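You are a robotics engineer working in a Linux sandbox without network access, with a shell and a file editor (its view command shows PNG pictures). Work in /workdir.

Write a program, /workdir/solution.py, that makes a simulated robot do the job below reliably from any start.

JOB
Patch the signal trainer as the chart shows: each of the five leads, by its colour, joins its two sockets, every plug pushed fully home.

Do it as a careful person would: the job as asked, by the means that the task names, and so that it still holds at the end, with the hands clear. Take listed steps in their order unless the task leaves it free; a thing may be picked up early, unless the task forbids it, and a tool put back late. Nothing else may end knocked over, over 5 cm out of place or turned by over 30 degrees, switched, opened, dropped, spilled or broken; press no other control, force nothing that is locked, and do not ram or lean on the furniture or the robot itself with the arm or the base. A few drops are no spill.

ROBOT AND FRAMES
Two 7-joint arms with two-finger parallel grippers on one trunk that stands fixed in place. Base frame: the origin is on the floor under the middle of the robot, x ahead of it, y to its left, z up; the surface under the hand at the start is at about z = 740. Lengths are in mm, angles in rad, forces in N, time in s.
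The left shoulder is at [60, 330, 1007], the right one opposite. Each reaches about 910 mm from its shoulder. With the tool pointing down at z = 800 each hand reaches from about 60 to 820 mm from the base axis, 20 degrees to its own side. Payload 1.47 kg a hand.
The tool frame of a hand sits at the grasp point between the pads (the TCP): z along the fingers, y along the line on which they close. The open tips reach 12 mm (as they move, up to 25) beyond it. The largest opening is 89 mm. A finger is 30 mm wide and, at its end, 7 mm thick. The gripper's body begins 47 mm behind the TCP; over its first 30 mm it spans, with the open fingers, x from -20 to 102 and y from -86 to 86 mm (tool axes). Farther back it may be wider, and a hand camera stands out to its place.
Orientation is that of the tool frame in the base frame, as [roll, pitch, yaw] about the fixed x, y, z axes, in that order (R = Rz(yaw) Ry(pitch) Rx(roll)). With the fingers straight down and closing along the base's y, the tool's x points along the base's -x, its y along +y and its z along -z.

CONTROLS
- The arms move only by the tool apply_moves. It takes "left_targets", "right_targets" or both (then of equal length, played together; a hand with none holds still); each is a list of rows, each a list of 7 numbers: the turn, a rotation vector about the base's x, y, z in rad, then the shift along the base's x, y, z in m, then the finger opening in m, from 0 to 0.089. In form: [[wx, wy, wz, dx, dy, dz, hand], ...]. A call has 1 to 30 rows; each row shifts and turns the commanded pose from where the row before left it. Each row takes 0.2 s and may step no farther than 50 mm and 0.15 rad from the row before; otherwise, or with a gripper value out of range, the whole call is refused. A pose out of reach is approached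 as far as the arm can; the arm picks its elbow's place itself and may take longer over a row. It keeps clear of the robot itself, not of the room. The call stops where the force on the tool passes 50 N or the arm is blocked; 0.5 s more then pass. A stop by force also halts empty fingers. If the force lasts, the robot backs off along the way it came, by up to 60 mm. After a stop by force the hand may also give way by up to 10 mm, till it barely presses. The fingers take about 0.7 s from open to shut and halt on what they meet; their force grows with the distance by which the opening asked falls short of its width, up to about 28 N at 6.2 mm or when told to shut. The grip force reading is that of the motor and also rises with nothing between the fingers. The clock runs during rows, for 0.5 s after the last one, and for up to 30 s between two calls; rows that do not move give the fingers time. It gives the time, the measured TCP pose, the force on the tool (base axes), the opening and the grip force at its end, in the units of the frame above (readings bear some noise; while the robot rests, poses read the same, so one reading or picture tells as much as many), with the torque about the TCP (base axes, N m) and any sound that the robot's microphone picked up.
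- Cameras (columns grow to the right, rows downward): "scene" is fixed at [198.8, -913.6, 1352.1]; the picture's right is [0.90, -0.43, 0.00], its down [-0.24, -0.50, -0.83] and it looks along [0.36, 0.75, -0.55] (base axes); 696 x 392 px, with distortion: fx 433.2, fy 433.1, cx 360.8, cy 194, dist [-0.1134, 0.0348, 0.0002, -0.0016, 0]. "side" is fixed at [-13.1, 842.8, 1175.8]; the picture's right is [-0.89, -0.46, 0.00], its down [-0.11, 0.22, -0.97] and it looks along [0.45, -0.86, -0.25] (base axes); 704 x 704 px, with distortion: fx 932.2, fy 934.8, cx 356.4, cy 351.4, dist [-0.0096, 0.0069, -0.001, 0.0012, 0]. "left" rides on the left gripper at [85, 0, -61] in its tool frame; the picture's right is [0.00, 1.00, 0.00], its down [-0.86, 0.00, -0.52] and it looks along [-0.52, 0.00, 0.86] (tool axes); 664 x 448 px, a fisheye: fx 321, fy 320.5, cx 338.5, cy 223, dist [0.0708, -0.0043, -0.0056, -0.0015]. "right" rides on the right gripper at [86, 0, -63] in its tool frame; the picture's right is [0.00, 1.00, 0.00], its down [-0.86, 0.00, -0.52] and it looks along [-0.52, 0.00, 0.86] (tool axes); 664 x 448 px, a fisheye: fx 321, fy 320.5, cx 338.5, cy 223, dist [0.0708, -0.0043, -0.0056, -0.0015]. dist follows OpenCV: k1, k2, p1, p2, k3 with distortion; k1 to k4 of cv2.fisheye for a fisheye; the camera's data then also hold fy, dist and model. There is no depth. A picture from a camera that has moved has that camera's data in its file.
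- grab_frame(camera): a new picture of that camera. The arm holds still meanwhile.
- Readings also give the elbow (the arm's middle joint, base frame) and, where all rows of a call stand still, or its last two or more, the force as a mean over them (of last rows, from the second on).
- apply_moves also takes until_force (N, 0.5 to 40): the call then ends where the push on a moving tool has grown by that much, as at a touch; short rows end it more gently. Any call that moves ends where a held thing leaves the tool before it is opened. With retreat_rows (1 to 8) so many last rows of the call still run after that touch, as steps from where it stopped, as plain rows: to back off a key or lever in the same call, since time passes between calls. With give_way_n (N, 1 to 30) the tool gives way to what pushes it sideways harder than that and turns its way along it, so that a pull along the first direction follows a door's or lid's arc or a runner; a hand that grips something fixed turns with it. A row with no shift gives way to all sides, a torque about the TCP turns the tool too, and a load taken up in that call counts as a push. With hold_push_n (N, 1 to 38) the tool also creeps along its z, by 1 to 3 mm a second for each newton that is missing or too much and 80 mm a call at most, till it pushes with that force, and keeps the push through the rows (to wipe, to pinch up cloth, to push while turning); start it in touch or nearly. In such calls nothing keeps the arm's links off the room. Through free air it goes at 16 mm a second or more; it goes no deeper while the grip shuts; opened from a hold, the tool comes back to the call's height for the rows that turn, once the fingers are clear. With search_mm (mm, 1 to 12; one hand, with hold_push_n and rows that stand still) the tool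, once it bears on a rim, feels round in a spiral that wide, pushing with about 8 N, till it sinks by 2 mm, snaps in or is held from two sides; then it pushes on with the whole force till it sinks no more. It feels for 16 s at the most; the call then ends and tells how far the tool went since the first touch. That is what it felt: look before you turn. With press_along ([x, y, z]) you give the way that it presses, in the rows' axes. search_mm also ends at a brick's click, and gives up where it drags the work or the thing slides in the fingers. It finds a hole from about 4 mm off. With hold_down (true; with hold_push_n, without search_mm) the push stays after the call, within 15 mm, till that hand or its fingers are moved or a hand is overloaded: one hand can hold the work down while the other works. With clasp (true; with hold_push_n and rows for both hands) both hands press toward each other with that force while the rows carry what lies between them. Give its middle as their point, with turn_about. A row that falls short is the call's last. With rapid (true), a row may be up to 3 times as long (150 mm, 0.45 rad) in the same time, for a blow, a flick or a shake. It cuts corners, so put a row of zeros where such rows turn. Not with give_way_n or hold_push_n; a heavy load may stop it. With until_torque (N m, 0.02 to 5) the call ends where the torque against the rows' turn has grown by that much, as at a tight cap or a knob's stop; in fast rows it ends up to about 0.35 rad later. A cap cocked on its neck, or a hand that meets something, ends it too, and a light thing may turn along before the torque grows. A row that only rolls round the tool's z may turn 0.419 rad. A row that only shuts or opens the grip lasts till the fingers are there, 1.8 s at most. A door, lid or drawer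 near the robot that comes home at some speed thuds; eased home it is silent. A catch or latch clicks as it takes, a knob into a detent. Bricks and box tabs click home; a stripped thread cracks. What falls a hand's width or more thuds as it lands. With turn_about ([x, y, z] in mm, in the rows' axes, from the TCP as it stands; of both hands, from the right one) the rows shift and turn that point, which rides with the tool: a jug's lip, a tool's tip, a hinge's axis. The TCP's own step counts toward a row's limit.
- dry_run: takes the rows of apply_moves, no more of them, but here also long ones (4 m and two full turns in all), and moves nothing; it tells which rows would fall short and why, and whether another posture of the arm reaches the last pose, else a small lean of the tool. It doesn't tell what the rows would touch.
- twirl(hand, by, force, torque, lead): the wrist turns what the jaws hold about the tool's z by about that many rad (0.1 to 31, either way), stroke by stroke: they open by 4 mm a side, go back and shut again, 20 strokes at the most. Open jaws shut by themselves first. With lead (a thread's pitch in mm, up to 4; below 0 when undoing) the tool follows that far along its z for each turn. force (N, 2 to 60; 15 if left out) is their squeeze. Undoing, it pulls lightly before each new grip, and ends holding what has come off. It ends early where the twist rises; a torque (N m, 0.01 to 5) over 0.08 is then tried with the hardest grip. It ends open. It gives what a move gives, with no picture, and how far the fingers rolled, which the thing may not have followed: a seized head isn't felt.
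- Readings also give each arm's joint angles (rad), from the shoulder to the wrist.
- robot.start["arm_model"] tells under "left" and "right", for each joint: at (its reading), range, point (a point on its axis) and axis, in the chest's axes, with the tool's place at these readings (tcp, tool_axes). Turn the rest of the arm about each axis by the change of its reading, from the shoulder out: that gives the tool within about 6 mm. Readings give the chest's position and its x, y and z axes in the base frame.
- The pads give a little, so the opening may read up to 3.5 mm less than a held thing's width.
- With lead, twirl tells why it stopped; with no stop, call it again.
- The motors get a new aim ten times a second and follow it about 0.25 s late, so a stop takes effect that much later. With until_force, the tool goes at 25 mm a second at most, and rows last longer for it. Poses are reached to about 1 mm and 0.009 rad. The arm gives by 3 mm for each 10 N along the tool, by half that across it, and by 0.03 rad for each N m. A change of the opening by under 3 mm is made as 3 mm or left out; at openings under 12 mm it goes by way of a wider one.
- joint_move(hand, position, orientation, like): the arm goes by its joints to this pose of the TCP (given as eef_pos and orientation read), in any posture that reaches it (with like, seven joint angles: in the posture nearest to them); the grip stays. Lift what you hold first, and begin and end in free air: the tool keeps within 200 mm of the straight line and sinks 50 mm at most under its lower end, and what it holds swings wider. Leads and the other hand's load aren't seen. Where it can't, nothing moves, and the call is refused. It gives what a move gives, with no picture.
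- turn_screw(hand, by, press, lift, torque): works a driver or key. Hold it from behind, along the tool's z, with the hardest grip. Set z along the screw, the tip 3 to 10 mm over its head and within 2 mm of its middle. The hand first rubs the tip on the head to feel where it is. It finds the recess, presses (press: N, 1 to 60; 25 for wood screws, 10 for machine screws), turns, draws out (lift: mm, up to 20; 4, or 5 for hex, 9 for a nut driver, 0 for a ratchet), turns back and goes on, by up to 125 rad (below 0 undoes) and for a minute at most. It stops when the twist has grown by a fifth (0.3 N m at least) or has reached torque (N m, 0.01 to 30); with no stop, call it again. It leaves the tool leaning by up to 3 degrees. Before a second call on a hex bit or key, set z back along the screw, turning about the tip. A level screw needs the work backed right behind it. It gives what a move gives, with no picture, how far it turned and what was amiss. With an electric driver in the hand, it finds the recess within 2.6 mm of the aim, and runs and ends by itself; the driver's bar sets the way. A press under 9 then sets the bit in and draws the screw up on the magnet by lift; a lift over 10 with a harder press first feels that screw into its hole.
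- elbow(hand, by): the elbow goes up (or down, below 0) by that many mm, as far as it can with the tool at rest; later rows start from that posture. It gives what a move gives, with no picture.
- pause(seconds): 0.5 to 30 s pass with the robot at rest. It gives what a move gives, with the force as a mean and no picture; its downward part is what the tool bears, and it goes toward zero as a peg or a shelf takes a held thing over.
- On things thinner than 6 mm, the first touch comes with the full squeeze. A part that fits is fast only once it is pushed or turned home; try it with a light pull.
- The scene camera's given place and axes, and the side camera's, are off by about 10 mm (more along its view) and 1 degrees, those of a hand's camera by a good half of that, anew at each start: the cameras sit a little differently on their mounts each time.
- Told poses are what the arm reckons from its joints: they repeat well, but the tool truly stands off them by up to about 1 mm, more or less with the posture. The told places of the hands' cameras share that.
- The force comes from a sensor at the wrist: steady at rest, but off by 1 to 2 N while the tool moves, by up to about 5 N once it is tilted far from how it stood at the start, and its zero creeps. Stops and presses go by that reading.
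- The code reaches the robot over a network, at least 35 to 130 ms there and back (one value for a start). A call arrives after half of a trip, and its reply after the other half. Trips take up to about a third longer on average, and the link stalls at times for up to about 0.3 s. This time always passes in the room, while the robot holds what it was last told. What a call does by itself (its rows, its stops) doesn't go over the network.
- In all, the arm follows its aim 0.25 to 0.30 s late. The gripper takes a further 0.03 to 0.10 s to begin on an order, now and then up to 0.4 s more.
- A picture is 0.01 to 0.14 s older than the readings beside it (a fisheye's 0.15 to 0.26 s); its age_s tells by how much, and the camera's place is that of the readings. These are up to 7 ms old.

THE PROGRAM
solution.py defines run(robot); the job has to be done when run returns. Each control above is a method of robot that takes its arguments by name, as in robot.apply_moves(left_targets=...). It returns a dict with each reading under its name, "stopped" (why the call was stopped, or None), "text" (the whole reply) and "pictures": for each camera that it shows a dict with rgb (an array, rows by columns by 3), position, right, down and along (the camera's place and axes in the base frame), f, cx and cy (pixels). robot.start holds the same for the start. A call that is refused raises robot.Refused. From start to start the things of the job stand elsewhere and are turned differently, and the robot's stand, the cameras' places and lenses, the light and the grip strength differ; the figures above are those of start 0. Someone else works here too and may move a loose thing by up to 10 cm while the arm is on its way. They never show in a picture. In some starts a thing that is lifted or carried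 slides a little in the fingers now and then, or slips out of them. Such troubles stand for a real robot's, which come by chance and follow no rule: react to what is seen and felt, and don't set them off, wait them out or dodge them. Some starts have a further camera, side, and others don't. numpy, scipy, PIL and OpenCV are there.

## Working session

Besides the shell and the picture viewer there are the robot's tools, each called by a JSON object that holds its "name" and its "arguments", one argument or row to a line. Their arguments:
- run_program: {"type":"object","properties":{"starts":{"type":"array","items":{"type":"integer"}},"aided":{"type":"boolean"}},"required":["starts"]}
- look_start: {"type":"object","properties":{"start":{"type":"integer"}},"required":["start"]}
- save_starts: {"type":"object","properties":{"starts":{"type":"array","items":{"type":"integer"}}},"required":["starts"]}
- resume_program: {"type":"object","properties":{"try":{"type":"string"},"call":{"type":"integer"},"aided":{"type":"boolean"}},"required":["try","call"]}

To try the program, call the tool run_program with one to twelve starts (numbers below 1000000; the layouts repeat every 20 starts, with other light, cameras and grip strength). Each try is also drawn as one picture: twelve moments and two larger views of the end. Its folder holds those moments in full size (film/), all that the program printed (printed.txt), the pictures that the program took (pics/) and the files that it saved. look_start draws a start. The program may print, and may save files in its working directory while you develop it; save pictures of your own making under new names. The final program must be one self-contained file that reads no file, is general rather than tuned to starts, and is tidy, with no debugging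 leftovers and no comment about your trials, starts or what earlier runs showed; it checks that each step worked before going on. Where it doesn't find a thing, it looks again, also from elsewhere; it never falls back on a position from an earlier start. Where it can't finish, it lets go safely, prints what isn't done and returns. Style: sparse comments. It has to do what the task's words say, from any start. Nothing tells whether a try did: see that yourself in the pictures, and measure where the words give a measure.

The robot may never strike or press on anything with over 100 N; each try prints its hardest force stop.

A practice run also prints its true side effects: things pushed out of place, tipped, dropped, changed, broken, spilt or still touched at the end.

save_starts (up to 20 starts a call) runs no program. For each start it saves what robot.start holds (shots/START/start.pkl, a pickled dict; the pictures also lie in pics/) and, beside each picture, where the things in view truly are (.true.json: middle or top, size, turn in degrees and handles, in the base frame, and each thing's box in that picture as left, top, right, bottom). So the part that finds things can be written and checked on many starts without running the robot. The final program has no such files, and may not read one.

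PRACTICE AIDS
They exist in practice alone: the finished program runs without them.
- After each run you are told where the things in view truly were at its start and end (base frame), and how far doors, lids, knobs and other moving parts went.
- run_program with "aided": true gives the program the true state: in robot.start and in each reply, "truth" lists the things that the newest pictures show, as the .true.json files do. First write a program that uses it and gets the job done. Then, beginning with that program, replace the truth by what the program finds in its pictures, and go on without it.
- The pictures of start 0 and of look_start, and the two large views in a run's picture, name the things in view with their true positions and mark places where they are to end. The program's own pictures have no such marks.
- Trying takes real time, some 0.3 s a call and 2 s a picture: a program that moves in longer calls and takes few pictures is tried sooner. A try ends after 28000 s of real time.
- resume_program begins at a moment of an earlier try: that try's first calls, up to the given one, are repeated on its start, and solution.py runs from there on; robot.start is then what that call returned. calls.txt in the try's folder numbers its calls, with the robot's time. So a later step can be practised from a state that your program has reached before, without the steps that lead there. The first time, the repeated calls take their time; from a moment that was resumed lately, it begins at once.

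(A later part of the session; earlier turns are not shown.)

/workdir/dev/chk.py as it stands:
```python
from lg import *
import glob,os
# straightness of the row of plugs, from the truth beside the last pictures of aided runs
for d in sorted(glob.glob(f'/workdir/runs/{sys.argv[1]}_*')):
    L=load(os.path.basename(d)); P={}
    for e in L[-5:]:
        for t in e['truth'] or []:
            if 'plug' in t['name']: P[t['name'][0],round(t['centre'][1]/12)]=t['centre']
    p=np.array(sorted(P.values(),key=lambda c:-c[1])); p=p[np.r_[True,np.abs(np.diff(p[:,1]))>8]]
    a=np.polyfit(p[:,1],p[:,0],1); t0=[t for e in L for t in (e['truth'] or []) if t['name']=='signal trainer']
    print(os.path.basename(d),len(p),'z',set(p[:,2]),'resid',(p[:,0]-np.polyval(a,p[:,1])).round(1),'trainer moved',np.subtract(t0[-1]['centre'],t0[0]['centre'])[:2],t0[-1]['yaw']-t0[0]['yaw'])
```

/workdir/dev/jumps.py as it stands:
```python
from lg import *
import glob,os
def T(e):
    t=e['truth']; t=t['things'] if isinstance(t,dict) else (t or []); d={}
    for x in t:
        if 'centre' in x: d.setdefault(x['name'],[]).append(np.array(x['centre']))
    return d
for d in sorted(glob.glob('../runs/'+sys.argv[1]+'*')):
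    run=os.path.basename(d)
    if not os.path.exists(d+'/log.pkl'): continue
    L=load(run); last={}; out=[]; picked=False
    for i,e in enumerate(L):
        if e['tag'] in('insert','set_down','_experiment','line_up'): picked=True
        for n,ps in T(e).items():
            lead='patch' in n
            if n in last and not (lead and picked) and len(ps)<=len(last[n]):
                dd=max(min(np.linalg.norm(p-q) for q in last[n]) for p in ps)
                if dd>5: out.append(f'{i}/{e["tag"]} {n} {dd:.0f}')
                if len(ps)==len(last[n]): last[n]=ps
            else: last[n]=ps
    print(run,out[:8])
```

{"name": "run_program", "arguments": {
  "starts": [221,222,224,225,226,228,229,230,231,232,234,235],
  "aided": true
}}

```text
start 221: the program ran to its end; ended at 714 s after 361 calls; force stops 0; side effects: none; picture: runs/022_start221/film.png
truly, at the start (base frame, mm): red patch lead middle [512.0, -228.0, 743.0]; red patch plug middle [515.0, -40.0, 747.0], turned -4.0 degrees; red patch plug middle [508.0, -416.0, 747.0], turned 179.0 degrees; blue patch lead middle [452.0, -216.0, 743.0]; blue patch plug middle [453.0, -28.0, 747.0], turned -171.0 degrees; blue patch plug middle [452.0, -404.0, 747.0], turned -9.0 degrees; yellow patch lead middle [373.0, -230.0, 743.0]; yellow patch plug middle [373.0, -42.0, 747.0], turned -19.0 degrees; yellow patch plug middle [373.0, -418.0, 747.0], turned -165.0 degrees; green patch lead middle [408.0, -226.0, 743.0]; green patch plug middle [408.0, -38.0, 747.0], turned 179.0 degrees; green patch plug middle [408.0, -414.0, 747.0], turned 5.0 degrees; white patch lead middle [332.0, -157.0, 743.0]; white patch plug middle [327.0, 31.0, 747.0], turned 6.0 degrees; white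 patch plug middle [337.0, -345.0, 747.0], turned 175.0 degrees; signal trainer middle [628.0, -190.0, 795.0], turned -86.0 degrees
truly, at the end (base frame, mm): red patch lead middle [473.0, -150.0, 765.0]; red patch plug middle [552.0, -38.0, 786.0], turned -19.0 degrees; red patch plug middle [567.0, -247.0, 786.0], turned -163.0 degrees; blue patch lead middle [518.0, -165.0, 765.0]; blue patch plug middle [554.0, -72.0, 786.0], turned -82.0 degrees; blue patch plug middle [570.0, -282.0, 786.0], turned 98.0 degrees; yellow patch lead middle [460.0, -168.0, 765.0]; yellow patch plug middle [560.0, -142.0, 786.0], turned -67.0 degrees; yellow patch plug middle [562.0, -177.0, 786.0], turned -145.0 degrees; green patch lead middle [471.0, -271.0, 764.0]; green patch plug middle [565.0, -212.0, 786.0], turned 4.0 degrees; green patch plug middle [572.0, -317.0, 786.0], turned -174.0 degrees; white patch lead middle [475.0, -374.0, 765.0]; white patch plug middle [575.0, -352.0, 786.0], turned 53.0 degrees; white patch plug middle [578.0, -387.0, 786.0], turned -178.0 degrees; signal trainer middle [628.0, -190.0, 795.0], turned -86.0 degrees
10 [3, 2, 2, 2, 2]

start 222: the program ran to its end; ended at 654 s after 349 calls; force stops 0; side effects: none; picture: runs/022_start222/film.png
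truly, at the start (base frame, mm): red patch lead middle [627.0, -235.0, 743.0]; red patch plug middle [632.0, -47.0, 747.0], turned -5.0 degrees; red patch plug middle [622.0, -423.0, 747.0], turned 178.0 degrees; blue patch lead middle [554.0, -210.0, 743.0]; blue patch plug middle [567.0, -23.0, 747.0], turned -175.0 degrees; blue patch plug middle [542.0, -398.0, 747.0], turned -12.0 degrees; yellow patch lead middle [473.0, -230.0, 743.0]; yellow patch plug middle [473.0, -42.0, 747.0], turned -19.0 degrees; yellow patch plug middle [473.0, -418.0, 747.0], turned -165.0 degrees; green patch lead middle [510.0, -230.0, 743.0]; green patch plug middle [510.0, -42.0, 747.0], turned -156.0 degrees; green patch plug middle [510.0, -418.0, 747.0], turned -20.0 degrees; white patch lead middle [432.0, -227.0, 743.0]; white patch plug middle [431.0, -39.0, 747.0], turned 5.0 degrees; white patch plug middle [432.0, -415.0, 747.0], turned 174.0 degrees; brass thumb nut middle [469.0, 68.0, 747.0], turned -90.0 degrees
truly, at the end (base frame, mm): red patch lead middle [612.0, -136.0, 762.0]; red patch plug middle [709.0, -43.0, 786.0], turned -4.0 degrees; red patch plug middle [684.0, -252.0, 786.0], turned -148.0 degrees; blue patch lead middle [609.0, -172.0, 764.0]; blue patch plug middle [705.0, -78.0, 786.0], turned -79.0 degrees; blue patch plug middle [680.0, -287.0, 786.0], turned -128.0 degrees; yellow patch lead middle [592.0, -151.0, 770.0]; yellow patch plug middle [696.0, -148.0, 786.0], turned -52.0 degrees; yellow patch plug middle [692.0, -182.0, 786.0], turned 115.0 degrees; green patch lead middle [603.0, -229.0, 770.0]; green patch plug middle [688.0, -217.0, 786.0], turned -75.0 degrees; green patch plug middle [675.0, -321.0, 786.0], turned 91.0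 degrees; white patch lead middle [568.0, -359.0, 765.0]; white patch plug middle [671.0, -356.0, 786.0], turned -17.0 degrees; white patch plug middle [667.0, -391.0, 786.0], turned -118.0 degrees; signal trainer middle [755.0, -208.0, 795.0], turned -97.0 degrees
10 [3, 2, 2, 2, 2]

start 224: the program ran to its end; ended at 710 s after 376 calls; force stops 0; side effects: none; picture: runs/022_start224/film.png
truly, at the start (base frame, mm): red patch lead middle [479.0, -165.0, 743.0]; red patch plug middle [503.0, 22.0, 747.0], turned -10.0 degrees; red patch plug middle [454.0, -351.0, 747.0], turned 172.0 degrees; blue patch lead middle [396.0, -185.0, 743.0]; blue patch plug middle [397.0, 2.0, 747.0], turned -172.0 degrees; blue patch plug middle [395.0, -373.0, 747.0], turned -9.0 degrees; yellow patch lead middle [326.0, -206.0, 743.0]; yellow patch plug middle [328.0, -18.0, 747.0], turned 3.0 degrees; yellow patch plug middle [324.0, -394.0, 747.0], turned 173.0 degrees; green patch lead middle [361.0, -186.0, 743.0]; green patch plug middle [365.0, 2.0, 747.0], turned 178.0 degrees; green patch plug middle [357.0, -373.0, 747.0], turned 4.0 degrees; white patch lead middle [270.0, -229.0, 743.0]; white patch plug middle [292.0, -43.0, 747.0], turned -2.0 degrees; white patch plug middle [248.0, -416.0, 747.0], turned 167.0 degrees; iron yoke middle [409.0, 100.0, 753.0], turned -90.0 degrees
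truly, at the end (base frame, mm): red patch lead middle [461.0, -121.0, 767.0]; red patch plug middle [554.0, -21.0, 786.0], turned -64.0 degrees; red patch plug middle [542.0, -231.0, 786.0], turned -147.0 degrees; blue patch lead middle [503.0, -144.0, 765.0]; blue patch plug middle [552.0, -56.0, 786.0], turned -90.0 degrees; blue patch plug middle [540.0, -266.0, 786.0], turned 89.0 degrees; yellow patch lead middle [446.0, -134.0, 765.0]; yellow patch plug middle [548.0, -126.0, 786.0], turned -47.0 degrees; yellow patch plug middle [546.0, -161.0, 786.0], turned 179.0 degrees; green patch lead middle [466.0, -211.0, 765.0]; green patch plug middle [544.0, -196.0, 786.0], turned 52.0 degrees; green patch plug middle [538.0, -301.0, 786.0], turned 96.0 degrees; white patch lead middle [433.0, -345.0, 765.0]; white patch plug middle [536.0, -336.0, 786.0], turned 136.0 degrees; white patch plug middle [534.0, -371.0, 786.0], turned 131.0 degrees; signal trainer middle [610.0, -182.0, 795.0], turned -93.0 degrees
10 [2, 2, 2, 2, 2]

start 225: the program ran to its end; ended at 731 s after 362 calls; force stops 0; side effects: none; picture: runs/022_start225/film.png
truly, at the start (base frame, mm): red patch lead middle [554.0, -148.0, 743.0]; red patch plug middle [583.0, 38.0, 747.0], turned 65.0 degrees; red patch plug middle [541.0, -335.0, 747.0], turned 128.0 degrees; blue patch lead middle [524.0, -264.0, 743.0]; blue patch plug middle [553.0, -78.0, 747.0], turned 143.0 degrees; blue patch plug middle [497.0, -450.0, 747.0], turned 64.0 degrees; yellow patch lead middle [373.0, -230.0, 743.0]; yellow patch plug middle [373.0, -42.0, 747.0], turned -19.0 degrees; yellow patch plug middle [373.0, -418.0, 747.0], turned -165.0 degrees; green patch lead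 middle [410.0, -222.0, 743.0]; green patch plug middle [405.0, -35.0, 747.0], turned -179.0 degrees; green patch plug middle [416.0, -410.0, 747.0], turned 7.0 degrees; white patch lead middle [314.0, -180.0, 743.0]; white patch plug middle [300.0, 7.0, 747.0], turned 9.0 degrees; white patch plug middle [328.0, -368.0, 747.0], turned 178.0 degrees; brass thumb nut middle [369.0, 68.0, 747.0], turned -90.0 degrees
truly, at the end (base frame, mm): red patch lead middle [575.0, -126.0, 763.0]; red patch plug middle [614.0, -43.0, 786.0], turned -86.0 degrees; red patch plug middle [614.0, -253.0, 786.0], turned 95.0 degrees; blue patch lead middle [532.0, -183.0, 761.0]; blue patch plug middle [614.0, -78.0, 786.0], turned 34.0 degrees; blue patch plug middle [615.0, -288.0, 786.0], turned -144.0 degrees; yellow patch lead middle [518.0, -148.0, 767.0]; yellow patch plug middle [614.0, -148.0, 786.0], turned -82.0 degrees; yellow patch plug middle [614.0, -183.0, 786.0], turned -114.0 degrees; green patch lead middle [541.0, -235.0, 766.0]; green patch plug middle [614.0, -218.0, 786.0], turned 89.0 degrees; green patch plug middle [615.0, -323.0, 786.0], turned 100.0 degrees; white patch lead middle [513.0, -374.0, 765.0]; white patch plug middle [615.0, -358.0, 786.0], turned -134.0 degrees; white patch plug middle [615.0, -393.0, 786.0], turned -142.0 degrees; signal trainer middle [679.0, -200.0, 795.0], turned -90.0 degrees
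10 [3, 2, 2, 2, 2]

start 226: the program ran to its end; ended at 743 s after 379 calls; force stops 0; side effects: none; picture: runs/022_start226/film.png
truly, at the start (base frame, mm): red patch lead middle [536.0, -203.0, 743.0]; red patch plug middle [537.0, -15.0, 747.0], turned -4.0 degrees; red patch plug middle [533.0, -391.0, 747.0], turned 179.0 degrees; blue patch lead middle [493.0, -194.0, 743.0]; blue patch plug middle [490.0, -6.0, 747.0], turned -170.0 degrees; blue patch plug middle [497.0, -382.0, 747.0], turned -7.0 degrees; yellow patch lead middle [421.0, -182.0, 743.0]; yellow patch plug middle [417.0, 6.0, 747.0], turned 5.0 degrees; yellow patch plug middle [425.0, -370.0, 747.0], turned 175.0 degrees; green patch lead middle [460.0, -230.0, 743.0]; green patch plug middle [460.0, -42.0, 747.0], turned -156.0 degrees; green patch plug middle [460.0, -418.0, 747.0], turned -20.0 degrees; white patch lead middle [379.0, -211.0, 743.0]; white patch plug middle [364.0, -24.0, 747.0], turned 9.0 degrees; white patch plug middle [393.0, -398.0, 747.0], turned 178.0 degrees; brass thumb nut middle [419.0, 68.0, 747.0], turned -90.0 degrees
truly, at the end (base frame, mm): red patch lead middle [562.0, -145.0, 761.0]; red patch plug middle [620.0, -64.0, 786.0], turned -90.0 degrees; red patch plug middle [583.0, -271.0, 786.0], turned -119.0 degrees; blue patch lead middle [546.0, -181.0, 774.0]; blue patch plug middle [614.0, -99.0, 786.0], turned -66.0 degrees; blue patch plug middle [577.0, -306.0, 786.0], turned 83.0 degrees; yellow patch lead middle [499.0, -168.0, 765.0]; yellow patch plug middle [602.0, -168.0, 786.0], turned -11.0 degrees; yellow patch plug middle [596.0, -202.0, 786.0], turned 122.0 degrees; green patch lead middle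 [524.0, -236.0, 763.0]; green patch plug middle [590.0, -237.0, 786.0], turned 81.0 degrees; green patch plug middle [571.0, -340.0, 786.0], turned -175.0 degrees; white patch lead middle [462.0, -371.0, 765.0]; white patch plug middle [565.0, -374.0, 786.0], turned -40.0 degrees; white patch plug middle [559.0, -409.0, 786.0], turned 163.0 degrees; signal trainer middle [657.0, -231.0, 795.0], turned -100.0 degrees
10 [4, 2, 2, 2, 2]

start 228: the program ran to its end; ended at 850 s after 432 calls; force stops 0; side effects: none; picture: runs/022_start228/film.png
truly, at the start (base frame, mm): red patch lead middle [615.0, -239.0, 743.0]; red patch plug middle [622.0, -52.0, 747.0], turned -8.0 degrees; red patch plug middle [604.0, -427.0, 747.0], turned 170.0 degrees; blue patch lead middle [561.0, -306.0, 744.0]; blue patch plug middle [607.0, -125.0, 747.0], turned 179.0 degrees; blue patch plug middle [502.0, -483.0, 747.0], turned -72.0 degrees; yellow patch lead middle [423.0, -330.0, 743.0]; yellow patch plug middle [423.0, -142.0, 747.0], turned -19.0 degrees; yellow patch plug middle [423.0, -518.0, 747.0], turned -165.0 degrees; green patch lead middle [531.0, -354.0, 743.0]; green patch plug middle [514.0, -176.0, 747.0], turned -57.0 degrees; green patch plug middle [543.0, -534.0, 747.0], turned -29.0 degrees; white patch lead middle [380.0, -310.0, 743.0]; white patch plug middle [387.0, -122.0, 747.0], turned 3.0 degrees; white patch plug middle [372.0, -498.0, 747.0], turned 171.0 degrees; brass thumb nut middle [419.0, -32.0, 747.0], turned -90.0 degrees
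truly, at the end (base frame, mm): red patch lead middle [590.0, -225.0, 781.0]; red patch plug middle [655.0, -145.0, 786.0], turned -68.0 degrees; red patch plug middle [655.0, -355.0, 786.0], turned 94.0 degrees; blue patch lead middle [614.0, -271.0, 767.0]; blue patch plug middle [655.0, -179.0, 786.0], turned -81.0 degrees; blue patch plug middle [655.0, -389.0, 786.0], turned 97.0 degrees; yellow patch lead middle [554.0, -266.0, 765.0]; yellow patch plug middle [655.0, -249.0, 786.0], turned 52.0 degrees; yellow patch plug middle [655.0, -285.0, 786.0], turned 172.0 degrees; green patch lead middle [560.0, -366.0, 767.0]; green patch plug middle [655.0, -320.0, 786.0], turned -32.0 degrees; green patch plug middle [655.0, -424.0, 786.0], turned 105.0 degrees; white patch lead middle [553.0, -475.0, 765.0]; white patch plug middle [655.0, -460.0, 786.0], turned -40.0 degrees; white patch plug middle [655.0, -495.0, 786.0], turned -170.0 degrees; signal trainer middle [720.0, -302.0, 795.0], turned -90.0 degrees
10 [4, 4, 2, 2, 2]

start 229: the program ran to its end; ended at 634 s after 332 calls; force stops 0; side effects: none; picture: runs/022_start229/film.png
truly, at the start (base frame, mm): red patch lead middle [592.0, -235.0, 743.0]; red patch plug middle [579.0, -47.0, 747.0], turned 1.0 degrees; red patch plug middle [605.0, -422.0, 747.0], turned -177.0 degrees; blue patch lead middle [548.0, -210.0, 743.0]; blue patch plug middle [546.0, -22.0, 747.0], turned -171.0 degrees; blue patch plug middle [551.0, -398.0, 747.0], turned -8.0 degrees; yellow patch lead middle [473.0, -230.0, 743.0]; yellow patch plug middle [473.0, -42.0, 747.0], turned -19.0 degrees; yellow patch plug middle [473.0, -418.0, 747.0], turned -165.0 degrees; green patch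 lead middle [511.0, -205.0, 743.0]; green patch plug middle [512.0, -17.0, 747.0], turned 179.0 degrees; green patch plug middle [509.0, -393.0, 747.0], turned 5.0 degrees; white patch lead middle [408.0, -217.0, 743.0]; white patch plug middle [416.0, -29.0, 747.0], turned 2.0 degrees; white patch plug middle [400.0, -404.0, 747.0], turned 171.0 degrees; brass thumb nut middle [469.0, 68.0, 747.0], turned -90.0 degrees
truly, at the end (base frame, mm): red patch lead middle [554.0, -177.0, 765.0]; red patch plug middle [630.0, -64.0, 786.0], turned -46.0 degrees; red patch plug middle [649.0, -273.0, 786.0], turned 118.0 degrees; blue patch lead middle [601.0, -191.0, 765.0]; blue patch plug middle [633.0, -99.0, 786.0], turned -81.0 degrees; blue patch plug middle [652.0, -308.0, 786.0], turned 98.0 degrees; yellow patch lead middle [540.0, -196.0, 765.0]; yellow patch plug middle [640.0, -168.0, 786.0], turned 58.0 degrees; yellow patch plug middle [643.0, -203.0, 786.0], turned 163.0 degrees; green patch lead middle [554.0, -297.0, 763.0]; green patch plug middle [646.0, -238.0, 786.0], turned 45.0 degrees; green patch plug middle [656.0, -343.0, 786.0], turned 103.0 degrees; white patch lead middle [559.0, -402.0, 765.0]; white patch plug middle [659.0, -378.0, 786.0], turned 46.0 degrees; white patch plug middle [662.0, -413.0, 786.0], turned -113.0 degrees; signal trainer middle [709.0, -215.0, 795.0], turned -85.0 degrees
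10 [2, 2, 2, 2, 2]

start 230: the program ran to its end; ended at 694 s after 359 calls; force stops 0; side effects: none; picture: runs/022_start230/film.png
truly, at the start (base frame, mm): red patch lead middle [482.0, -256.0, 743.0]; red patch plug middle [516.0, -71.0, 747.0], turned 73.0 degrees; red patch plug middle [448.0, -441.0, 747.0], turned 135.0 degrees; blue patch lead middle [493.0, -141.0, 743.0]; blue patch plug middle [519.0, 46.0, 747.0], turned 117.0 degrees; blue patch plug middle [479.0, -327.0, 748.0], turned -11.0 degrees; yellow patch lead middle [323.0, -230.0, 743.0]; yellow patch plug middle [323.0, -42.0, 747.0], turned -19.0 degrees; yellow patch plug middle [323.0, -418.0, 747.0], turned -165.0 degrees; green patch lead middle [384.0, -215.0, 743.0]; green patch plug middle [401.0, -28.0, 747.0], turned 174.0 degrees; green patch plug middle [367.0, -402.0, 747.0], turned 0.0 degrees; white patch lead middle [250.0, -170.0, 743.0]; white patch plug middle [246.0, 18.0, 747.0], turned 6.0 degrees; white patch plug middle [253.0, -358.0, 747.0], turned 175.0 degrees; brass thumb nut middle [319.0, 68.0, 747.0], turned -90.0 degrees
truly, at the end (base frame, mm): red patch lead middle [474.0, -190.0, 763.0]; red patch plug middle [563.0, -88.0, 786.0], turned 55.0 degrees; red patch plug middle [555.0, -298.0, 786.0], turned -115.0 degrees; blue patch lead middle [520.0, -209.0, 764.0]; blue patch plug middle [561.0, -123.0, 786.0], turned -89.0 degrees; blue patch plug middle [553.0, -333.0, 786.0], turned 91.0 degrees; yellow patch lead middle [463.0, -191.0, 765.0]; yellow patch plug middle [559.0, -193.0, 786.0], turned -81.0 degrees; yellow patch plug middle [557.0, -228.0, 786.0], turned -150.0 degrees; green patch lead middle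 [457.0, -310.0, 763.0]; green patch plug middle [556.0, -263.0, 786.0], turned 56.0 degrees; green patch plug middle [552.0, -368.0, 786.0], turned -157.0 degrees; white patch lead middle [448.0, -414.0, 765.0]; white patch plug middle [551.0, -403.0, 786.0], turned -78.0 degrees; white patch plug middle [549.0, -438.0, 786.0], turned 150.0 degrees; signal trainer middle [622.0, -248.0, 795.0], turned -92.0 degrees
10 [2, 3, 2, 2, 2]

start 231: the program ran to its end; ended at 666 s after 348 calls; force stops 0; side effects: none; picture: runs/022_start231/film.png
truly, at the start (base frame, mm): red patch lead middle [619.0, -186.0, 743.0]; red patch plug middle [633.0, 2.0, 747.0], turned -7.0 degrees; red patch plug middle [604.0, -373.0, 747.0], turned 175.0 degrees; blue patch lead middle [571.0, -203.0, 743.0]; blue patch plug middle [586.0, -16.0, 747.0], turned -176.0 degrees; blue patch plug middle [555.0, -390.0, 747.0], turned -13.0 degrees; yellow patch lead middle [467.0, -226.0, 743.0]; yellow patch plug middle [467.0, -38.0, 747.0], turned 3.0 degrees; yellow patch plug middle [467.0, -414.0, 747.0], turned 174.0 degrees; green patch lead middle [519.0, -221.0, 743.0]; green patch plug middle [526.0, -33.0, 747.0], turned 177.0 degrees; green patch plug middle [513.0, -409.0, 747.0], turned 3.0 degrees; white patch lead middle [404.0, -189.0, 743.0]; white patch plug middle [406.0, -1.0, 747.0], turned 4.0 degrees; white patch plug middle [400.0, -377.0, 747.0], turned 173.0 degrees; brass thumb nut middle [469.0, 68.0, 747.0], turned -90.0 degrees
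truly, at the end (base frame, mm): red patch lead middle [592.0, -128.0, 762.0]; red patch plug middle [685.0, -31.0, 786.0], turned -89.0 degrees; red patch plug middle [667.0, -241.0, 786.0], turned 113.0 degrees; blue patch lead middle [589.0, -163.0, 764.0]; blue patch plug middle [682.0, -66.0, 786.0], turned -1.0 degrees; blue patch plug middle [664.0, -275.0, 786.0], turned 143.0 degrees; yellow patch lead middle [573.0, -143.0, 766.0]; yellow patch plug middle [676.0, -136.0, 786.0], turned -66.0 degrees; yellow patch plug middle [673.0, -171.0, 786.0], turned 117.0 degrees; green patch lead middle [590.0, -219.0, 770.0]; green patch plug middle [670.0, -206.0, 786.0], turned -64.0 degrees; green patch plug middle [660.0, -310.0, 786.0], turned 92.0 degrees; white patch lead middle [554.0, -351.0, 765.0]; white patch plug middle [657.0, -345.0, 786.0], turned -59.0 degrees; white patch plug middle [654.0, -380.0, 786.0], turned 116.0 degrees; signal trainer middle [736.0, -194.0, 795.0], turned -95.0 degrees
10 [3, 2, 2, 2, 2]

start 232: the program ran to its end; ended at 722 s after 379 calls; force stops 0; side effects: none; picture: runs/022_start232/film.png
truly, at the start (base frame, mm): red patch lead middle [580.0, -268.0, 743.0]; red patch plug middle [580.0, -80.0, 747.0], turned -3.0 degrees; red patch plug middle [581.0, -456.0, 747.0], turned 180.0 degrees; blue patch lead middle [485.0, -219.0, 743.0]; blue patch plug middle [468.0, -32.0, 747.0], turned -166.0 degrees; blue patch plug middle [501.0, -406.0, 747.0], turned -3.0 degrees; yellow patch lead middle [370.0, -208.0, 743.0]; yellow patch plug middle [369.0, -20.0, 747.0], turned 3.0 degrees; yellow patch plug middle [369.0, -396.0, 747.0], turned 174.0 degrees; green patch lead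 middle [415.0, -216.0, 743.0]; green patch plug middle [412.0, -28.0, 747.0], turned -180.0 degrees; green patch plug middle [419.0, -404.0, 747.0], turned 6.0 degrees; white patch lead middle [332.0, -204.0, 743.0]; white patch plug middle [335.0, -16.0, 747.0], turned 4.0 degrees; white patch plug middle [329.0, -392.0, 747.0], turned 173.0 degrees; brass thumb nut middle [369.0, 68.0, 747.0], turned -90.0 degrees
truly, at the end (base frame, mm): red patch lead middle [520.0, -199.0, 762.0]; red patch plug middle [602.0, -92.0, 786.0], turned -53.0 degrees; red patch plug middle [607.0, -302.0, 786.0], turned -104.0 degrees; blue patch lead middle [562.0, -218.0, 765.0]; blue patch plug middle [603.0, -127.0, 786.0], turned -85.0 degrees; blue patch plug middle [608.0, -337.0, 786.0], turned 95.0 degrees; yellow patch lead middle [510.0, -199.0, 765.0]; yellow patch plug middle [604.0, -197.0, 786.0], turned 89.0 degrees; yellow patch plug middle [606.0, -232.0, 786.0], turned -123.0 degrees; green patch lead middle [510.0, -321.0, 763.0]; green patch plug middle [606.0, -267.0, 786.0], turned -41.0 degrees; green patch plug middle [609.0, -372.0, 786.0], turned -108.0 degrees; white patch lead middle [508.0, -424.0, 765.0]; white patch plug middle [610.0, -407.0, 786.0], turned 21.0 degrees; white patch plug middle [611.0, -442.0, 786.0], turned -114.0 degrees; signal trainer middle [671.0, -248.0, 795.0], turned -89.0 degrees
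10 [4, 2, 2, 2, 2]

start 234: the program ran to its end; ended at 699 s after 345 calls; force stops 0; side effects: none; picture: runs/022_start234/film.png
truly, at the start (base frame, mm): red patch lead middle [496.0, -124.0, 743.0]; red patch plug middle [525.0, 57.0, 747.0], turned -106.0 degrees; red patch plug middle [482.0, -305.0, 747.0], turned -144.0 degrees; blue patch lead middle [508.0, -182.0, 744.0]; blue patch plug middle [482.0, 1.0, 747.0], turned -132.0 degrees; blue patch plug middle [526.0, -367.0, 747.0], turned -18.0 degrees; yellow patch lead middle [373.0, -230.0, 743.0]; yellow patch plug middle [373.0, -42.0, 747.0], turned -19.0 degrees; yellow patch plug middle [373.0, -418.0, 747.0], turned -165.0 degrees; green patch lead middle [427.0, -209.0, 743.0]; green patch plug middle [433.0, -21.0, 747.0], turned 177.0 degrees; green patch plug middle [423.0, -397.0, 747.0], turned 4.0 degrees; white patch lead middle [311.0, -164.0, 743.0]; white patch plug middle [316.0, 24.0, 747.0], turned 3.0 degrees; white patch plug middle [305.0, -352.0, 747.0], turned 172.0 degrees; iron yoke middle [459.0, 100.0, 753.0], turned -90.0 degrees
truly, at the end (base frame, mm): red patch lead middle [561.0, -175.0, 763.0]; red patch plug middle [605.0, -94.0, 786.0], turned -84.0 degrees; red patch plug middle [600.0, -304.0, 786.0], turned 94.0 degrees; blue patch lead middle [561.0, -217.0, 764.0]; blue patch plug middle [605.0, -129.0, 786.0], turned -89.0 degrees; blue patch plug middle [600.0, -339.0, 786.0], turned 92.0 degrees; yellow patch lead middle [509.0, -195.0, 765.0]; yellow patch plug middle [603.0, -199.0, 786.0], turned -88.0 degrees; yellow patch plug middle [602.0, -234.0, 786.0], turned -127.0 degrees; green patch lead middle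 [503.0, -318.0, 763.0]; green patch plug middle [601.0, -269.0, 786.0], turned 62.0 degrees; green patch plug middle [599.0, -374.0, 786.0], turned 180.0 degrees; white patch lead middle [495.0, -422.0, 765.0]; white patch plug middle [598.0, -409.0, 786.0], turned -36.0 degrees; white patch plug middle [597.0, -444.0, 786.0], turned 138.0 degrees; signal trainer middle [667.0, -253.0, 795.0], turned -91.0 degrees
10 [2, 2, 2, 2, 2]

start 235: the program ran to its end; ended at 660 s after 342 calls; force stops 0; side effects: none; picture: runs/022_start235/film.png
truly, at the start (base frame, mm): red patch lead middle [615.0, -311.0, 743.0]; red patch plug middle [586.0, -125.0, 747.0], turned 78.0 degrees; red patch plug middle [647.0, -496.0, 747.0], turned 132.0 degrees; blue patch lead middle [614.0, -194.0, 744.0]; blue patch plug middle [624.0, -8.0, 747.0], turned -153.0 degrees; blue patch plug middle [607.0, -381.0, 747.0], turned -69.0 degrees; yellow patch lead middle [473.0, -280.0, 743.0]; yellow patch plug middle [473.0, -92.0, 747.0], turned -19.0 degrees; yellow patch plug middle [473.0, -468.0, 747.0], turned -165.0 degrees; green patch lead middle [527.0, -262.0, 743.0]; green patch plug middle [532.0, -74.0, 747.0], turned 178.0 degrees; green patch plug middle [523.0, -449.0, 747.0], turned 4.0 degrees; white patch lead middle [400.0, -262.0, 743.0]; white patch plug middle [398.0, -74.0, 747.0], turned 5.0 degrees; white patch plug middle [402.0, -450.0, 747.0], turned 174.0 degrees; brass thumb nut middle [469.0, 18.0, 747.0], turned -90.0 degrees
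truly, at the end (base frame, mm): red patch lead middle [597.0, -201.0, 766.0]; red patch plug middle [678.0, -90.0, 786.0], turned -87.0 degrees; red patch plug middle [689.0, -300.0, 786.0], turned -106.0 degrees; blue patch lead middle [645.0, -215.0, 764.0]; blue patch plug middle [680.0, -125.0, 786.0], turned -84.0 degrees; blue patch plug middle [690.0, -335.0, 786.0], turned 95.0 degrees; yellow patch lead middle [583.0, -217.0, 765.0]; yellow patch plug middle [683.0, -195.0, 786.0], turned -33.0 degrees; yellow patch plug middle [685.0, -230.0, 786.0], turned -177.0 degrees; green patch lead middle [592.0, -321.0, 764.0]; green patch plug middle [687.0, -265.0, 786.0], turned -4.0 degrees; green patch plug middle [692.0, -369.0, 786.0], turned 89.0 degrees; white patch lead middle [592.0, -425.0, 765.0]; white patch plug middle [694.0, -405.0, 786.0], turned -120.0 degrees; white patch plug middle [695.0, -440.0, 786.0], turned 129.0 degrees; signal trainer middle [751.0, -244.0, 795.0], turned -87.0 degrees
10 [2, 2, 2, 2, 2]
```

```bash
cd /workdir/dev; python3 chk.py 022; python3 sum.py $(cd ../runs; ls -d 022_*) | grep -vE "s1 .*[0-9] take F[0-9]+ snap [-0-9.]+$" | grep -v END | cut -c1-150; python3 push.py 022 | grep carry; python3 jumps.py 022; python3 sum.py $(cd ../runs; ls -d 022_*) | grep -oE "F[0-9]+ (snap|NOSNAP)" | sort | uniq -c | tr '\n' ' '
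```

```text
022_start221 10 z {786.0} resid [ 0.1 -0.4  0.5 -0.1  0.3 -0.3  0.1 -0.5 -0.1  0.4] trainer moved [0. 0.] 0.0
022_start222 10 z {786.0} resid [-0.   0.2 -0.3 -0.2  0.   0.3  0.5 -0.4 -0.2  0.1] trainer moved [ 4. -1.] 1.0
022_start224 10 z {786.0} resid [0. 0. 0. 0. 0. 0. 0. 0. 0. 0.] trainer moved [4. 0.] 1.0
022_start225 10 z {786.0} resid [ 0.3  0.1 -0.1 -0.2 -0.4 -0.5  0.4  0.3  0.1 -0. ] trainer moved [0. 0.] 0.0
022_start226 10 z {786.0} resid [-0.3 -0.1  0.2  0.3  0.5 -0.4 -0.2 -0.1 -0.1  0.1] trainer moved [1. 0.] 0.0
022_start228 10 z {786.0} resid [-0. -0. -0. -0. -0. -0. -0. -0. -0. -0.] trainer moved [2. 0.] 0.0
022_start229 10 z {786.0} resid [-0.  -0.2  0.4  0.2 -0.  -0.2 -0.4  0.3  0.1 -0.1] trainer moved [0. 0.] 0.0
022_start230 10 z {786.0} resid [ 0.3 -0.4  0.3 -0.4 -0.   0.3 -0.3  0.   0.4 -0.3] trainer moved [0. 0.] 0.0
022_start231 10 z {786.0} resid [-0.3 -0.2  0.1  0.2  0.3  0.4  0.5 -0.4 -0.3 -0.2] trainer moved [3. 1.] -1.0
022_start232 10 z {786.0} resid [ 0.1  0.2 -0.6  0.6 -0.3 -0.2 -0.1 -0.   0.1  0.2] trainer moved [0. 0.] 0.0
022_start234 10 z {786.0} resid [-0.3  0.5  0.1 -0.1 -0.2 -0.4  0.4  0.2  0.  -0.1] trainer moved [0. 0.] 0.0
022_start235 10 z {786.0} resid [-0.1  0.1 -0.3 -0.1  0.2  0.5 -0.2  0.1  0.3 -0.4] trainer moved [1. 0.] 1.0
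== 022_start221
p11 c45 s1  red[521 -41.2 ]@41/0.87 1 take NSQ lean16 z769.6 w15.6 setdown
p58 c351 s0 > inspect 0.50 0.00 1.50 1.00 0.50 0.50 0.50 0.50 0.50 0.50
== 022_start222
p6 c15 s1  red[ 622.5 -420.3 ]@-91/0.90 7 take NSQ lean16 z769.6 w16.0 setdown
p57 c339 s0 > inspect 0.00 0.00 1.00 0.50 0.00 0.50 0.50 0.50 0.50 1.00
== 022_start224
p8 c19 s3  red[ 454.6 -348.9 ]@-97/0.94 7 take search F14 snap -0.5
p48 c280 s1  white[ 246.6 -414.7 ]@-98/0.94 11 take F16 NOSNAP 3.00 take z805.6 F14 snap 0.50
p54 c331 s1  white[ 309.4 -105.2 ]@111/0.98 10 take search F16 snap 0.50
p58 c366 s0 > inspect 0.00 0.00 1.00 1.00 0.50 0.50 1.00 0.50 0.00 0.50
== 022_start225
p8 c19 s3  red[ 541.1 -331.1 ]@-89/0.96 7 take F17 snap -0.5
p13 c51 s1  red[581.4 24.9 ]@82/0.92 1 take NSQ lean20 z770.2 w15.6 setdown
p17 c73 s3  red[538.4 25.5 ]@77/0.97 1 take F14 snap -0.5
p61 c352 s0 > inspect 0.00 0.00 1.00 1.00 0.00 0.50 0.50 0.00 0.50 0.50
== 022_start226
p6 c15 s1  red[ 533.3 -387.7 ]@-90/0.93 7 take NSQ turn90 z769.6 w25.9 setdown
p28 c160 s1  red[ 372.9 -304.1 ]@-148/0.93 7 take z769.9 search F18 snap 0.00
p33 c195 s1  red[554.3 -26.1 ]@108/0.95 1 take NSQ turn180 z769.9 setdown
p59 c369 s0 > inspect 0.00 0.00 1.00 1.00 0.00 0.50 0.50 0.50 0.00 0.50
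== 022_start228
p6 c15 s1  red[ 603.9 -423.7 ]@-92/0.93 7 take NSQ lean12 z768.8 w15.6 setdown
p13 c62 s1  red[625.9 -70.5 ]@74/0.82 1 take NSQ lean20 z770.2 w16.1 setdown
p15 c79 s1  red[574.3 -68.6 ]@73/0.91 1 take search F17 snap 0.00
p23 c120 s4  green[ 544.4 -532.1 ]@-106/0.92 9 take F15 snap 0.00
p31 c157 s4  green[ 513.5 -173.5 ]@104/0.96 6 take F11 snap 0.00
p39 c194 s4  blue[ 503.5 -477.3 ]@-98/0.94 8 take F19 snap 0.00
p44 c226 s1  blue[ 615.6 -159.8 ]@71/0.88 2 TAKE-FAIL NSQ lean16 z769.6 w21.6 DRAG TAKE-FAIL z765.4 w0.0
p46 c246 s1  blue[ 614.7 -156.7 ]@50/0.90 2 take NSQ lean12 z768.8 w15.6 setdown
p58 c328 s1  yellow[ 427.9 -135.2 ]@70/0.93 4 take F19 snap 0.50 REFUSED joint_move it found no way there; nothing moved
p72 c421 s0 > inspect 0.00 0.00 1.00 0.50 0.50 0.50 0.00 0.00 0.50 0.00
== 022_start229
p56 c322 s0 > inspect 0.00 -0.5 1.00 0.50 0.00 0.50 0.00 0.00 0.00 0.50
== 022_start230
p6 c15 s1  blue[ 478.7 -324.7 ]@-89/0.92 8 take lean4 z767.5 F18 snap 0.00
p11 c49 s1  blue[496.8 -51.7 ]@64/0.93 2 take NSQ turn-90 z769.6 w26.0 setdown
p57 c349 s0 > inspect 0.00 0.00 1.00 1.00 0.50 0.50 0.50 0.50 0.50 0.50
== 022_start231
p6 c15 s1  red[ 603.1 -369.3 ]@-94/0.93 7 take lean4 z767.3 F18 snap 0.00
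p12 c51 s1  red[636.6 -4.6 ]@51/0.93 1 take NSQ lean12 z768.8 w15.7 setdown
p14 c67 s1  red[613.6 37 ]@51/0.89 1 take search F23 snap 0.00
p58 c338 s0 > inspect 0.00 0.00 1.00 1.00 0.50 0.50 0.50 0.50 1.00 1.00
== 022_start232
p6 c15 s1  red[ 581 -453.1 ]@-89/0.96 7 take NSQ lean20 z770.2 w15.6 setdown
p13 c65 s1  red[595.9 -43.2 ]@51/0.90 1 AIM-NONE DRAG TAKE-FAIL z765.4 w2.4
p59 c369 s0 > inspect 0.00 -0.5 2.00 1.00 0.50 0.50 0.50 0.50 -1.0 0.00
== 022_start234
 REFUSED joint_move it found no way there; nothing moved
p55 c334 s0 > inspect 0.50 0.50 1.50 1.50 1.00 1.00 0.50 1.00 1.00 1.00
== 022_start235
p6 c15 s1  blue[ 608.1 -377.4 ]@-85/0.86 8 take lean4 z767.3 F16 snap -0.5
p16 c75 s1  red[ 647.4 -493.7 ]@-81/0.83 7 take lean4 z767.5 F18 snap -0.5
p21 c107 s1  red[ 591 -117.3 ]@37/0.81 1 take w17.3 F15 snap -0.5
p48 c267 s3  white[ 401 -447.8 ]@-90/0.94 11 take F17 snap 1.00
p57 c332 s0 > inspect -0.5 -0.5 1.00 1.00 0.00 0.50 0.00 -0.5 0.00 0.50
carry []
carry []
carry []
carry []
carry []
carry ['#256:6']
carry []
carry []
carry []
carry []
carry []
carry []
022_start221 []
022_start222 ['8/survey red patch lead 55', '8/survey red patch plug 58']
022_start224 []
022_start225 []
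022_start226 ['8/survey red patch lead 130', '8/survey red patch plug 198']
022_start228 ['8/survey red patch lead 85', '8/survey red patch plug 125']
022_start229 []
022_start230 []
022_start231 []
022_start232 ['8/survey red patch lead 80', '8/survey red patch plug 82']
022_start234 []
022_start235 []
      5 F10 snap       4 F11 snap       5 F12 snap       6 F13 snap      21 F14 snap      18 F15 snap       1 F16 NOSNAP      18 F16 snap      16 F17 snap      11 F18 snap       7 F19 snap       3 F20 snap       2 F22 snap       1 F23 snap       1 F8 snap       2 F9 snap 
```

```bash
cd /workdir/dev && python3 push.py 022 | awk '/start222|start224|start231/,/carry/' | grep -E "^==|^1[01]? |^2 " | cut -c1-330; awk '/#226 /,/#262 /' ../runs/022_start228/log.txt | cut -c1-230; grep -h "< survey" ../runs/022_start224/log.txt | head -1 | cut -c1-500
```

```text
== /workdir/runs/022_start222
1 J  0.4  0.2 -2.5 11.6(13,-4,5) 14.5(8,0,1) 16.8(7,-0,1)* 16.9(9,-2,1) 17.6(12,-1,1) 17.4(3,-0,0)
2 J -0.1  1.2 -2.2 11.0(10,-4,3) 12.4(10,-3,3) 12.9(12,-3,2) 15.4(10,-1,1)* 16.7(9,-0,0) 16.7(14,-2,1) 16.7(3,0,-1)
11 J -0.8  0.9 -2.7 9.1(16,-2,6) 10.2(15,-1,6) 11.3(16,-0,4) 12.5(16,-1,4) 13.0(17,-0,2) 15.3(18,-0,2) 17.8(14,0,-0)* 19.3(14,-0,0) 23.0(12,-1,0) 22.7(5,-1,3)
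10 J  0.5 -0.6  2.9 12.0(13,-0,6) 13.5(12,1,4) 14.9(11,0,2) 16.9(11,0,2)* 17.3(14,0,2) 17.6(17,1,4) 17.5(2,0,-1)
== /workdir/runs/022_start224
1 J  0.1  0.5 -2.2 12.1(8,-4,3) 13.3(8,-2,1) 13.4(10,-2,2) 15.1(9,-1,0) 16.6(9,-1,0)* 17.8(11,-1,0) 17.9(13,-1,1) 17.7(5,-1,-0)
2 J -2.   2.4 -2.9 12.0(8,-3,2) 15.0(6,-0,0) 15.1(8,-1,2) 16.9(7,-1,-0)* 16.9(11,-2,1) 17.1(14,-2,3) 17.0(3,-0,-1)
11 J  1.8 -1.7 -2.4 10.2(15,-3,1) 13.0(13,-1,2) 14.2(13,-0,2) 15.3(15,-1,3) 16.1(16,-1,1) 18.5(15,-1,1) 22.1(10,-1,-1) 22.4(14,-1,1) 23.5(15,-1,1) 23.3(1,-2,-2)
11 J  1.8 -1.7 -2.4 14.6(2,-0,4) 14.6(6,-1,3) 14.7(8,-1,3) 16.1(10,-1,3)* 17.2(10,0,2) 17.4(14,-0,3) 17.1(3,-0,1)
10 J -2.1  2.1  2.7 12.5(6,0,3) 12.6(10,1,5) 13.8(9,1,2) 14.5(11,0,2) 15.2(13,1,3) 17.0(12,0,0) 18.7(13,0,1)* 20.1(15,0,2) 21.1(16,-1,4) 20.9(5,-0,2)
== /workdir/runs/022_start231
1 J  0.   0.9 -2.3 4.6(22,-9,7) 6.8(19,-4,2) 8.1(21,-4,1) 11.9(12,1,-4) 14.2(11,1,-3) 16.1(11,1,-2) 18.2(11,1,-1) 20.0(11,-0,-1)* 22.3(8,3,-2) 24.1(9,3,-0) 24.0(-1,5,-6)
2 J -0.2  1.1 -2.2 11.7(8,-3,1) 15.1(5,0,-1) 15.1(8,-1,0) 16.5(9,-2,1)* 16.7(14,-3,2) 16.8(16,-3,2) 16.6(2,1,-2)
11 J -0.8  0.9 -2.7 10.1(9,-0,4) 11.6(11,-0,3) 12.2(12,0,4) 13.5(13,-0,2) 15.1(13,0,1)* 16.3(13,0,1) 16.5(19,-0,3) 16.2(1,-0,-2)
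10 J -2.3  1.9  2.6 12.1(11,1,4) 13.5(11,1,2) 14.3(14,0,2) 16.9(10,-0,0)* 18.0(12,1,2) 18.1(16,1,1) 17.9(-2,-2,-4)
   #226 PIC 44 survey
   #227 t440 r n0 [ 537.4 -300.  1040.3] F [-0.3  0.1  0.1] w 24.4 J [-0.2  0.3 -2.9] {'hand': 'right'} 
   < track_panel = [0, 1, 2, 3, 6, 10, 11, 4] [ 662.4 -301.3  785.4] -0.23  
 < survey = None [white[ 386. -124.  747.]@89/0.95, yellow[ 422.4 -145.4  747. ]@90/0.93, yellow[ 422.6 -514.3  747. ]@-91/0.91, blue[ 615.6 -159.8  747. ]@71/0.88, white[ 371.3 -496.2  747. ]@-93/0.86] 
 < choose = [blue[ 615.6 -159.8  747. ]@71/0.88, 2]  
 > patch_one  blue[ 615.6 -159.8  747. ]@71/0.88 2
   > aim  blue[ 615.6 -159.8  747. ]@71/0.88
     < plan = Grip(sq=False,turn=0,lean=16,w=22,z=769.6,held=None)  
     #228 t447 r n30 [ 570.2 -179.7  918.3] F [-0.3  0.2 -0.1] w 21.1 J [0.1 0.1 1.1]  
     #229 t449 r n10 [ 579.2 -148.3  885.3] F [-0.5  0.2 -0.1] w 21.1 J [0.4 0.  2.5]  
     #230 PIC 45 aim
     < plan = Grip(sq=False,turn=0,lean=16,w=22,z=769.6,held=None)  
   < aim = [blue[ 615.9 -160.2  747. ]@70/0.92, Grip(sq=False,turn=0,lean=16,w=22,z=769.6,held=None)]  
   > take  Grip(sq=False,turn=0,lean=16,w=22,z=769.6,held=None)
     #231 t451 r n3 [ 577.5 -148.6  885.2] F [-0.3  0.1 -0.1] w 21.1 J [0.4 0.  2.5]  
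     #232 t456 r n4 [ 605.5 -159.   784.8] F [-0.5  0.1  0.1] w 21.1 J [ 0.4 -0.   2.6] {'until_force': 6} 
     #233 t457 r n1 [ 605.  -158.4  784.4] F [-0.4  0.1 -0.2] w 21.1 J [ 0.4 -0.   2.6]  
     #234 t458 r n8 [ 607.6 -159.2  777.7] F [-0.2  0.3  1. ] w 21.6 J [ 0.3 -0.   2.6] {'until_force': 2.5} stopped in row 6 (right hand): the force on the tool changed by as much as was asked; the commanded pose now lies on the 
   < take = False Grip(sq=False,turn=0,lean=16,w=22,z=769.6,held=None) 
   #235 t460 r n3 [ 607.6 -159.1  777.5] F [-0.1  0.4  1. ] w 21.6 J [ 0.3 -0.   2.6]  
   #236 t461 r n3 [ 578.3 -148.4  884.8] F [-0.2  0.2 -0.1] w 21.1 J [0.4 0.  2.5]  
   > drag  [blue[ 593.4 -209.4  747. ]@51/0.00, blue[ 587.2 -217.3  747. ]@51/0.00, blue[ 580.4 -224.6  747. ]@48/0.00, blue[ 573.6 -232.   747. ]@48/0.00, blue[ 566.9 -239.4  747. ]@48/0.00, blue[ 560.1 -246.8  747. ]@48/0.00, bl
     > take  Grip(sq=True,turn=0,lean=0,w=24.0,z=765.4,held=None)
       #237 t463 r n7 [ 574.6 -231.6  884.7] F [-0.6  0.3 -0.1] w 24.4 J [ 0.2 -0.   2.5]  
       #238 t468 r n4 [ 573.4 -232.5  780.7] F [-0.2  0.3  0. ] w 24.4 J [ 0.2 -0.   2.5] {'until_force': 6} 
       #239 t469 r n1 [ 573.6 -231.6  781.8] F [-0.3  0.1 -0.2] w 24.4 J [ 0.2 -0.   2.5]  
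       #240 t471 r n8 [ 574.  -232.3  768.7] F [-0.9  0.4  1.2] w 24.4 J [ 0.2 -0.   2.5] {'until_force': 2.5} stopped in row 8 (right hand): the force on the tool changed by as much as was asked; the commanded pose now lies on th
       #241 t472 r n2 [ 574.  -232.4  768.8] F [-0.6  0.4  0.5] w 24.4 J [ 0.2 -0.   2.5]  
       #242 t474 r n3 [ 574.  -232.4  768.8] F [-0.4  0.3  0. ] w 0.0 J [ 0.2 -0.   2.5]  
     < take = False Grip(sq=True,turn=0,lean=0,w=24.0,z=765.4,held=[ 0.1  0.  21.8]) 
     #243 t475 r n3 [ 574.  -232.4  768.8] F [-0.4  0.4 -0.1] w 24.0 J [ 0.2 -0.   2.5]  
     #244 t476 r n3 [ 572.2 -232.2  884.7] F [-0.4  0.4 -0.3] w 24.0 J [ 0.2 -0.   2.5]  
   < drag = True  
 < patch_one = None  
 > survey 
   #245 t478 r n8 [ 538.3 -300.7 1041.2] F [-0.8  0.1  0.4] w 24.0 J [ 0.2 -0.1  2.9]  
   #246 PIC 46 survey
   < track_panel = [0, 1, 5, 8, 9, 10, 11, 4] [ 662.4 -301.4  785.4] -0.16  
 < survey = None [white[ 385.2 -123.9  747. ]@90/0.94, yellow[ 423.  -514.4  747. ]@-90/0.90, yellow[ 422.2 -145.5  747. ]@90/0.90, blue[ 614.7 -156.7  747. ]@50/0.90, white[ 371.7 -496.   747. ]@-92/0.88] 
 < choose = [blue[ 614.7 -156.7  747. ]@50/0.90, 2]  
 > patch_one  blue[ 614.7 -156.7  747. ]@50/0.90 2
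   > aim  blue[ 614.7 -156.7  747. ]@50/0.90
     < plan = Grip(sq=False,turn=0,lean=12,w=22,z=768.8,held=None)  
     #247 t482 r n9 [ 590.7 -139.5  884.6] F [-0.   0.3 -0.3] w 20.8 J [ 0.4 -0.   2.8]  
     #248 PIC 47 aim
     < plan = Grip(sq=False,turn=0,lean=12,w=22,z=768.8,held=None)  
   < aim = [blue[ 615.4 -156.7  747. ]@49/0.93, Grip(sq=False,turn=0,lean=12,w=22,z=768.8,held=None)]  
   > take  Grip(sq=False,turn=0,lean=12,w=22,z=768.8,held=None)
     #249 t483 r n3 [ 591.9 -139.1  884.5] F [-0.3  0.2 -0.1] w 20.8 J [ 0.4 -0.   2.9]  
     #250 t488 r n4 [ 608.2 -153.3  784.6] F [-0.5  0.2  0.2] w 20.8 J [ 0.4 -0.   2.9] {'until_force': 6} 
     #251 t489 r n1 [ 608.1 -153.4  784.7] F [-0.7  0.3  0. ] w 20.8 J [ 0.4 -0.   2.9]  
     #252 t491 r n8 [ 611.1 -154.3  768.4] F [-0.8  0.4  0.1] w 20.8 J [ 0.4 -0.   2.9] {'until_force': 2.5} 
     #253 t492 r n3 [ 611.  -154.2  768.5] F [-0.8  0.5  0. ] w 15.6 J [ 0.4 -0.   2.9]  
   < take = True Grip(sq=False,turn=0,lean=12,w=22,z=768.8,held=[-1.  -0.  21.5]) 
   #254 t495 r n2 [ 600.8 -144.7  831.1] F [-1.  -0.2 -0.7] w 15.6 J [ 0.4 -0.   2.9] {'until_force': 6} 
   #255 t498 r n2 [ 600.6 -180.6  883.9] F [-0.7  0.1 -2. ] w 15.1 J [ 0.3 -0.   2.8] {'until_force': 6} 
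   > set_down  Grip(sq=False,turn=0,lean=12,w=22,z=768.8,held=[-1.  -0.  21.5])
     < free_spot = blue[ 583.4 -156.7  747. ]@49/0.00  
     #256 t501 r n4 [ 583.2 -158.7  882.9] F [ 0.6 -2.6 -5.3] w 15.1 J [0.3 0.  2.6] {'until_force': 6} 
     #257 t505 r n3 [ 582.3 -155.6  793.4] F [-0.5  0.3  0.1] w 15.1 J [0.3 0.  2.6] {'until_force': 6} 
     #258 t508 r n10 [ 584.2 -156.8  769.8] F [-0.5  0.1  0.3] w 15.1 J [0.3 0.1 2.6] {'until_force': 2.5} stopped in row 10 (right hand): the force on the tool changed by as much as was asked; the commanded pose now lies on the r
   < set_down = None  
   #259 t509 r n3 [ 584.3 -156.8  770. ] F [-0.5  0.2  0.4] w 23.6 J [0.3 0.1 2.6]  
   #260 t510 r n3 [ 583.  -157.1  885.2] F [-0.2  0.6  0.1] w 23.6 J [0.3 0.  2.6]  
 < patch_one = None  
 > survey 
   #261 t513 r n9 [ 538.7 -301.3 1039.2] F [-0.6  0.2  0.2] w 23.6 J [ 0.2 -0.1  2.9]  
   #262 PIC 48 survey
 < survey = None [blue[397.6  -0.6 747. ]@90/0.97, green[365.8  -0.7 747. ]@89/0.97, white[291.4 -44.8 747. ]@84/0.96, green[ 356.3 -371.5  747. ]@-91/0.96, blue[ 395.2 -371.   747. ]@-91/0.95, red[ 454.6 -348.9  747. ]@-97/0.94, yellow[327.7 -22.7 747. ]@90/0.94, white[ 247.1 -414.4  747. ]@-97/0.94, yellow[ 323.7 -392.1  747. ]@-90/0.94, red[501.4  17.7 747. ]@82/0.93] cpu2.9
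```

```bash
cd /workdir/dev && python3 lg.py 3 0.9 60,20,600,400 022_start224:6 022_start225:6 022_start228:20,44,45,46 022_start235:46 022_start226:6,8
```

```text
(no output)
```

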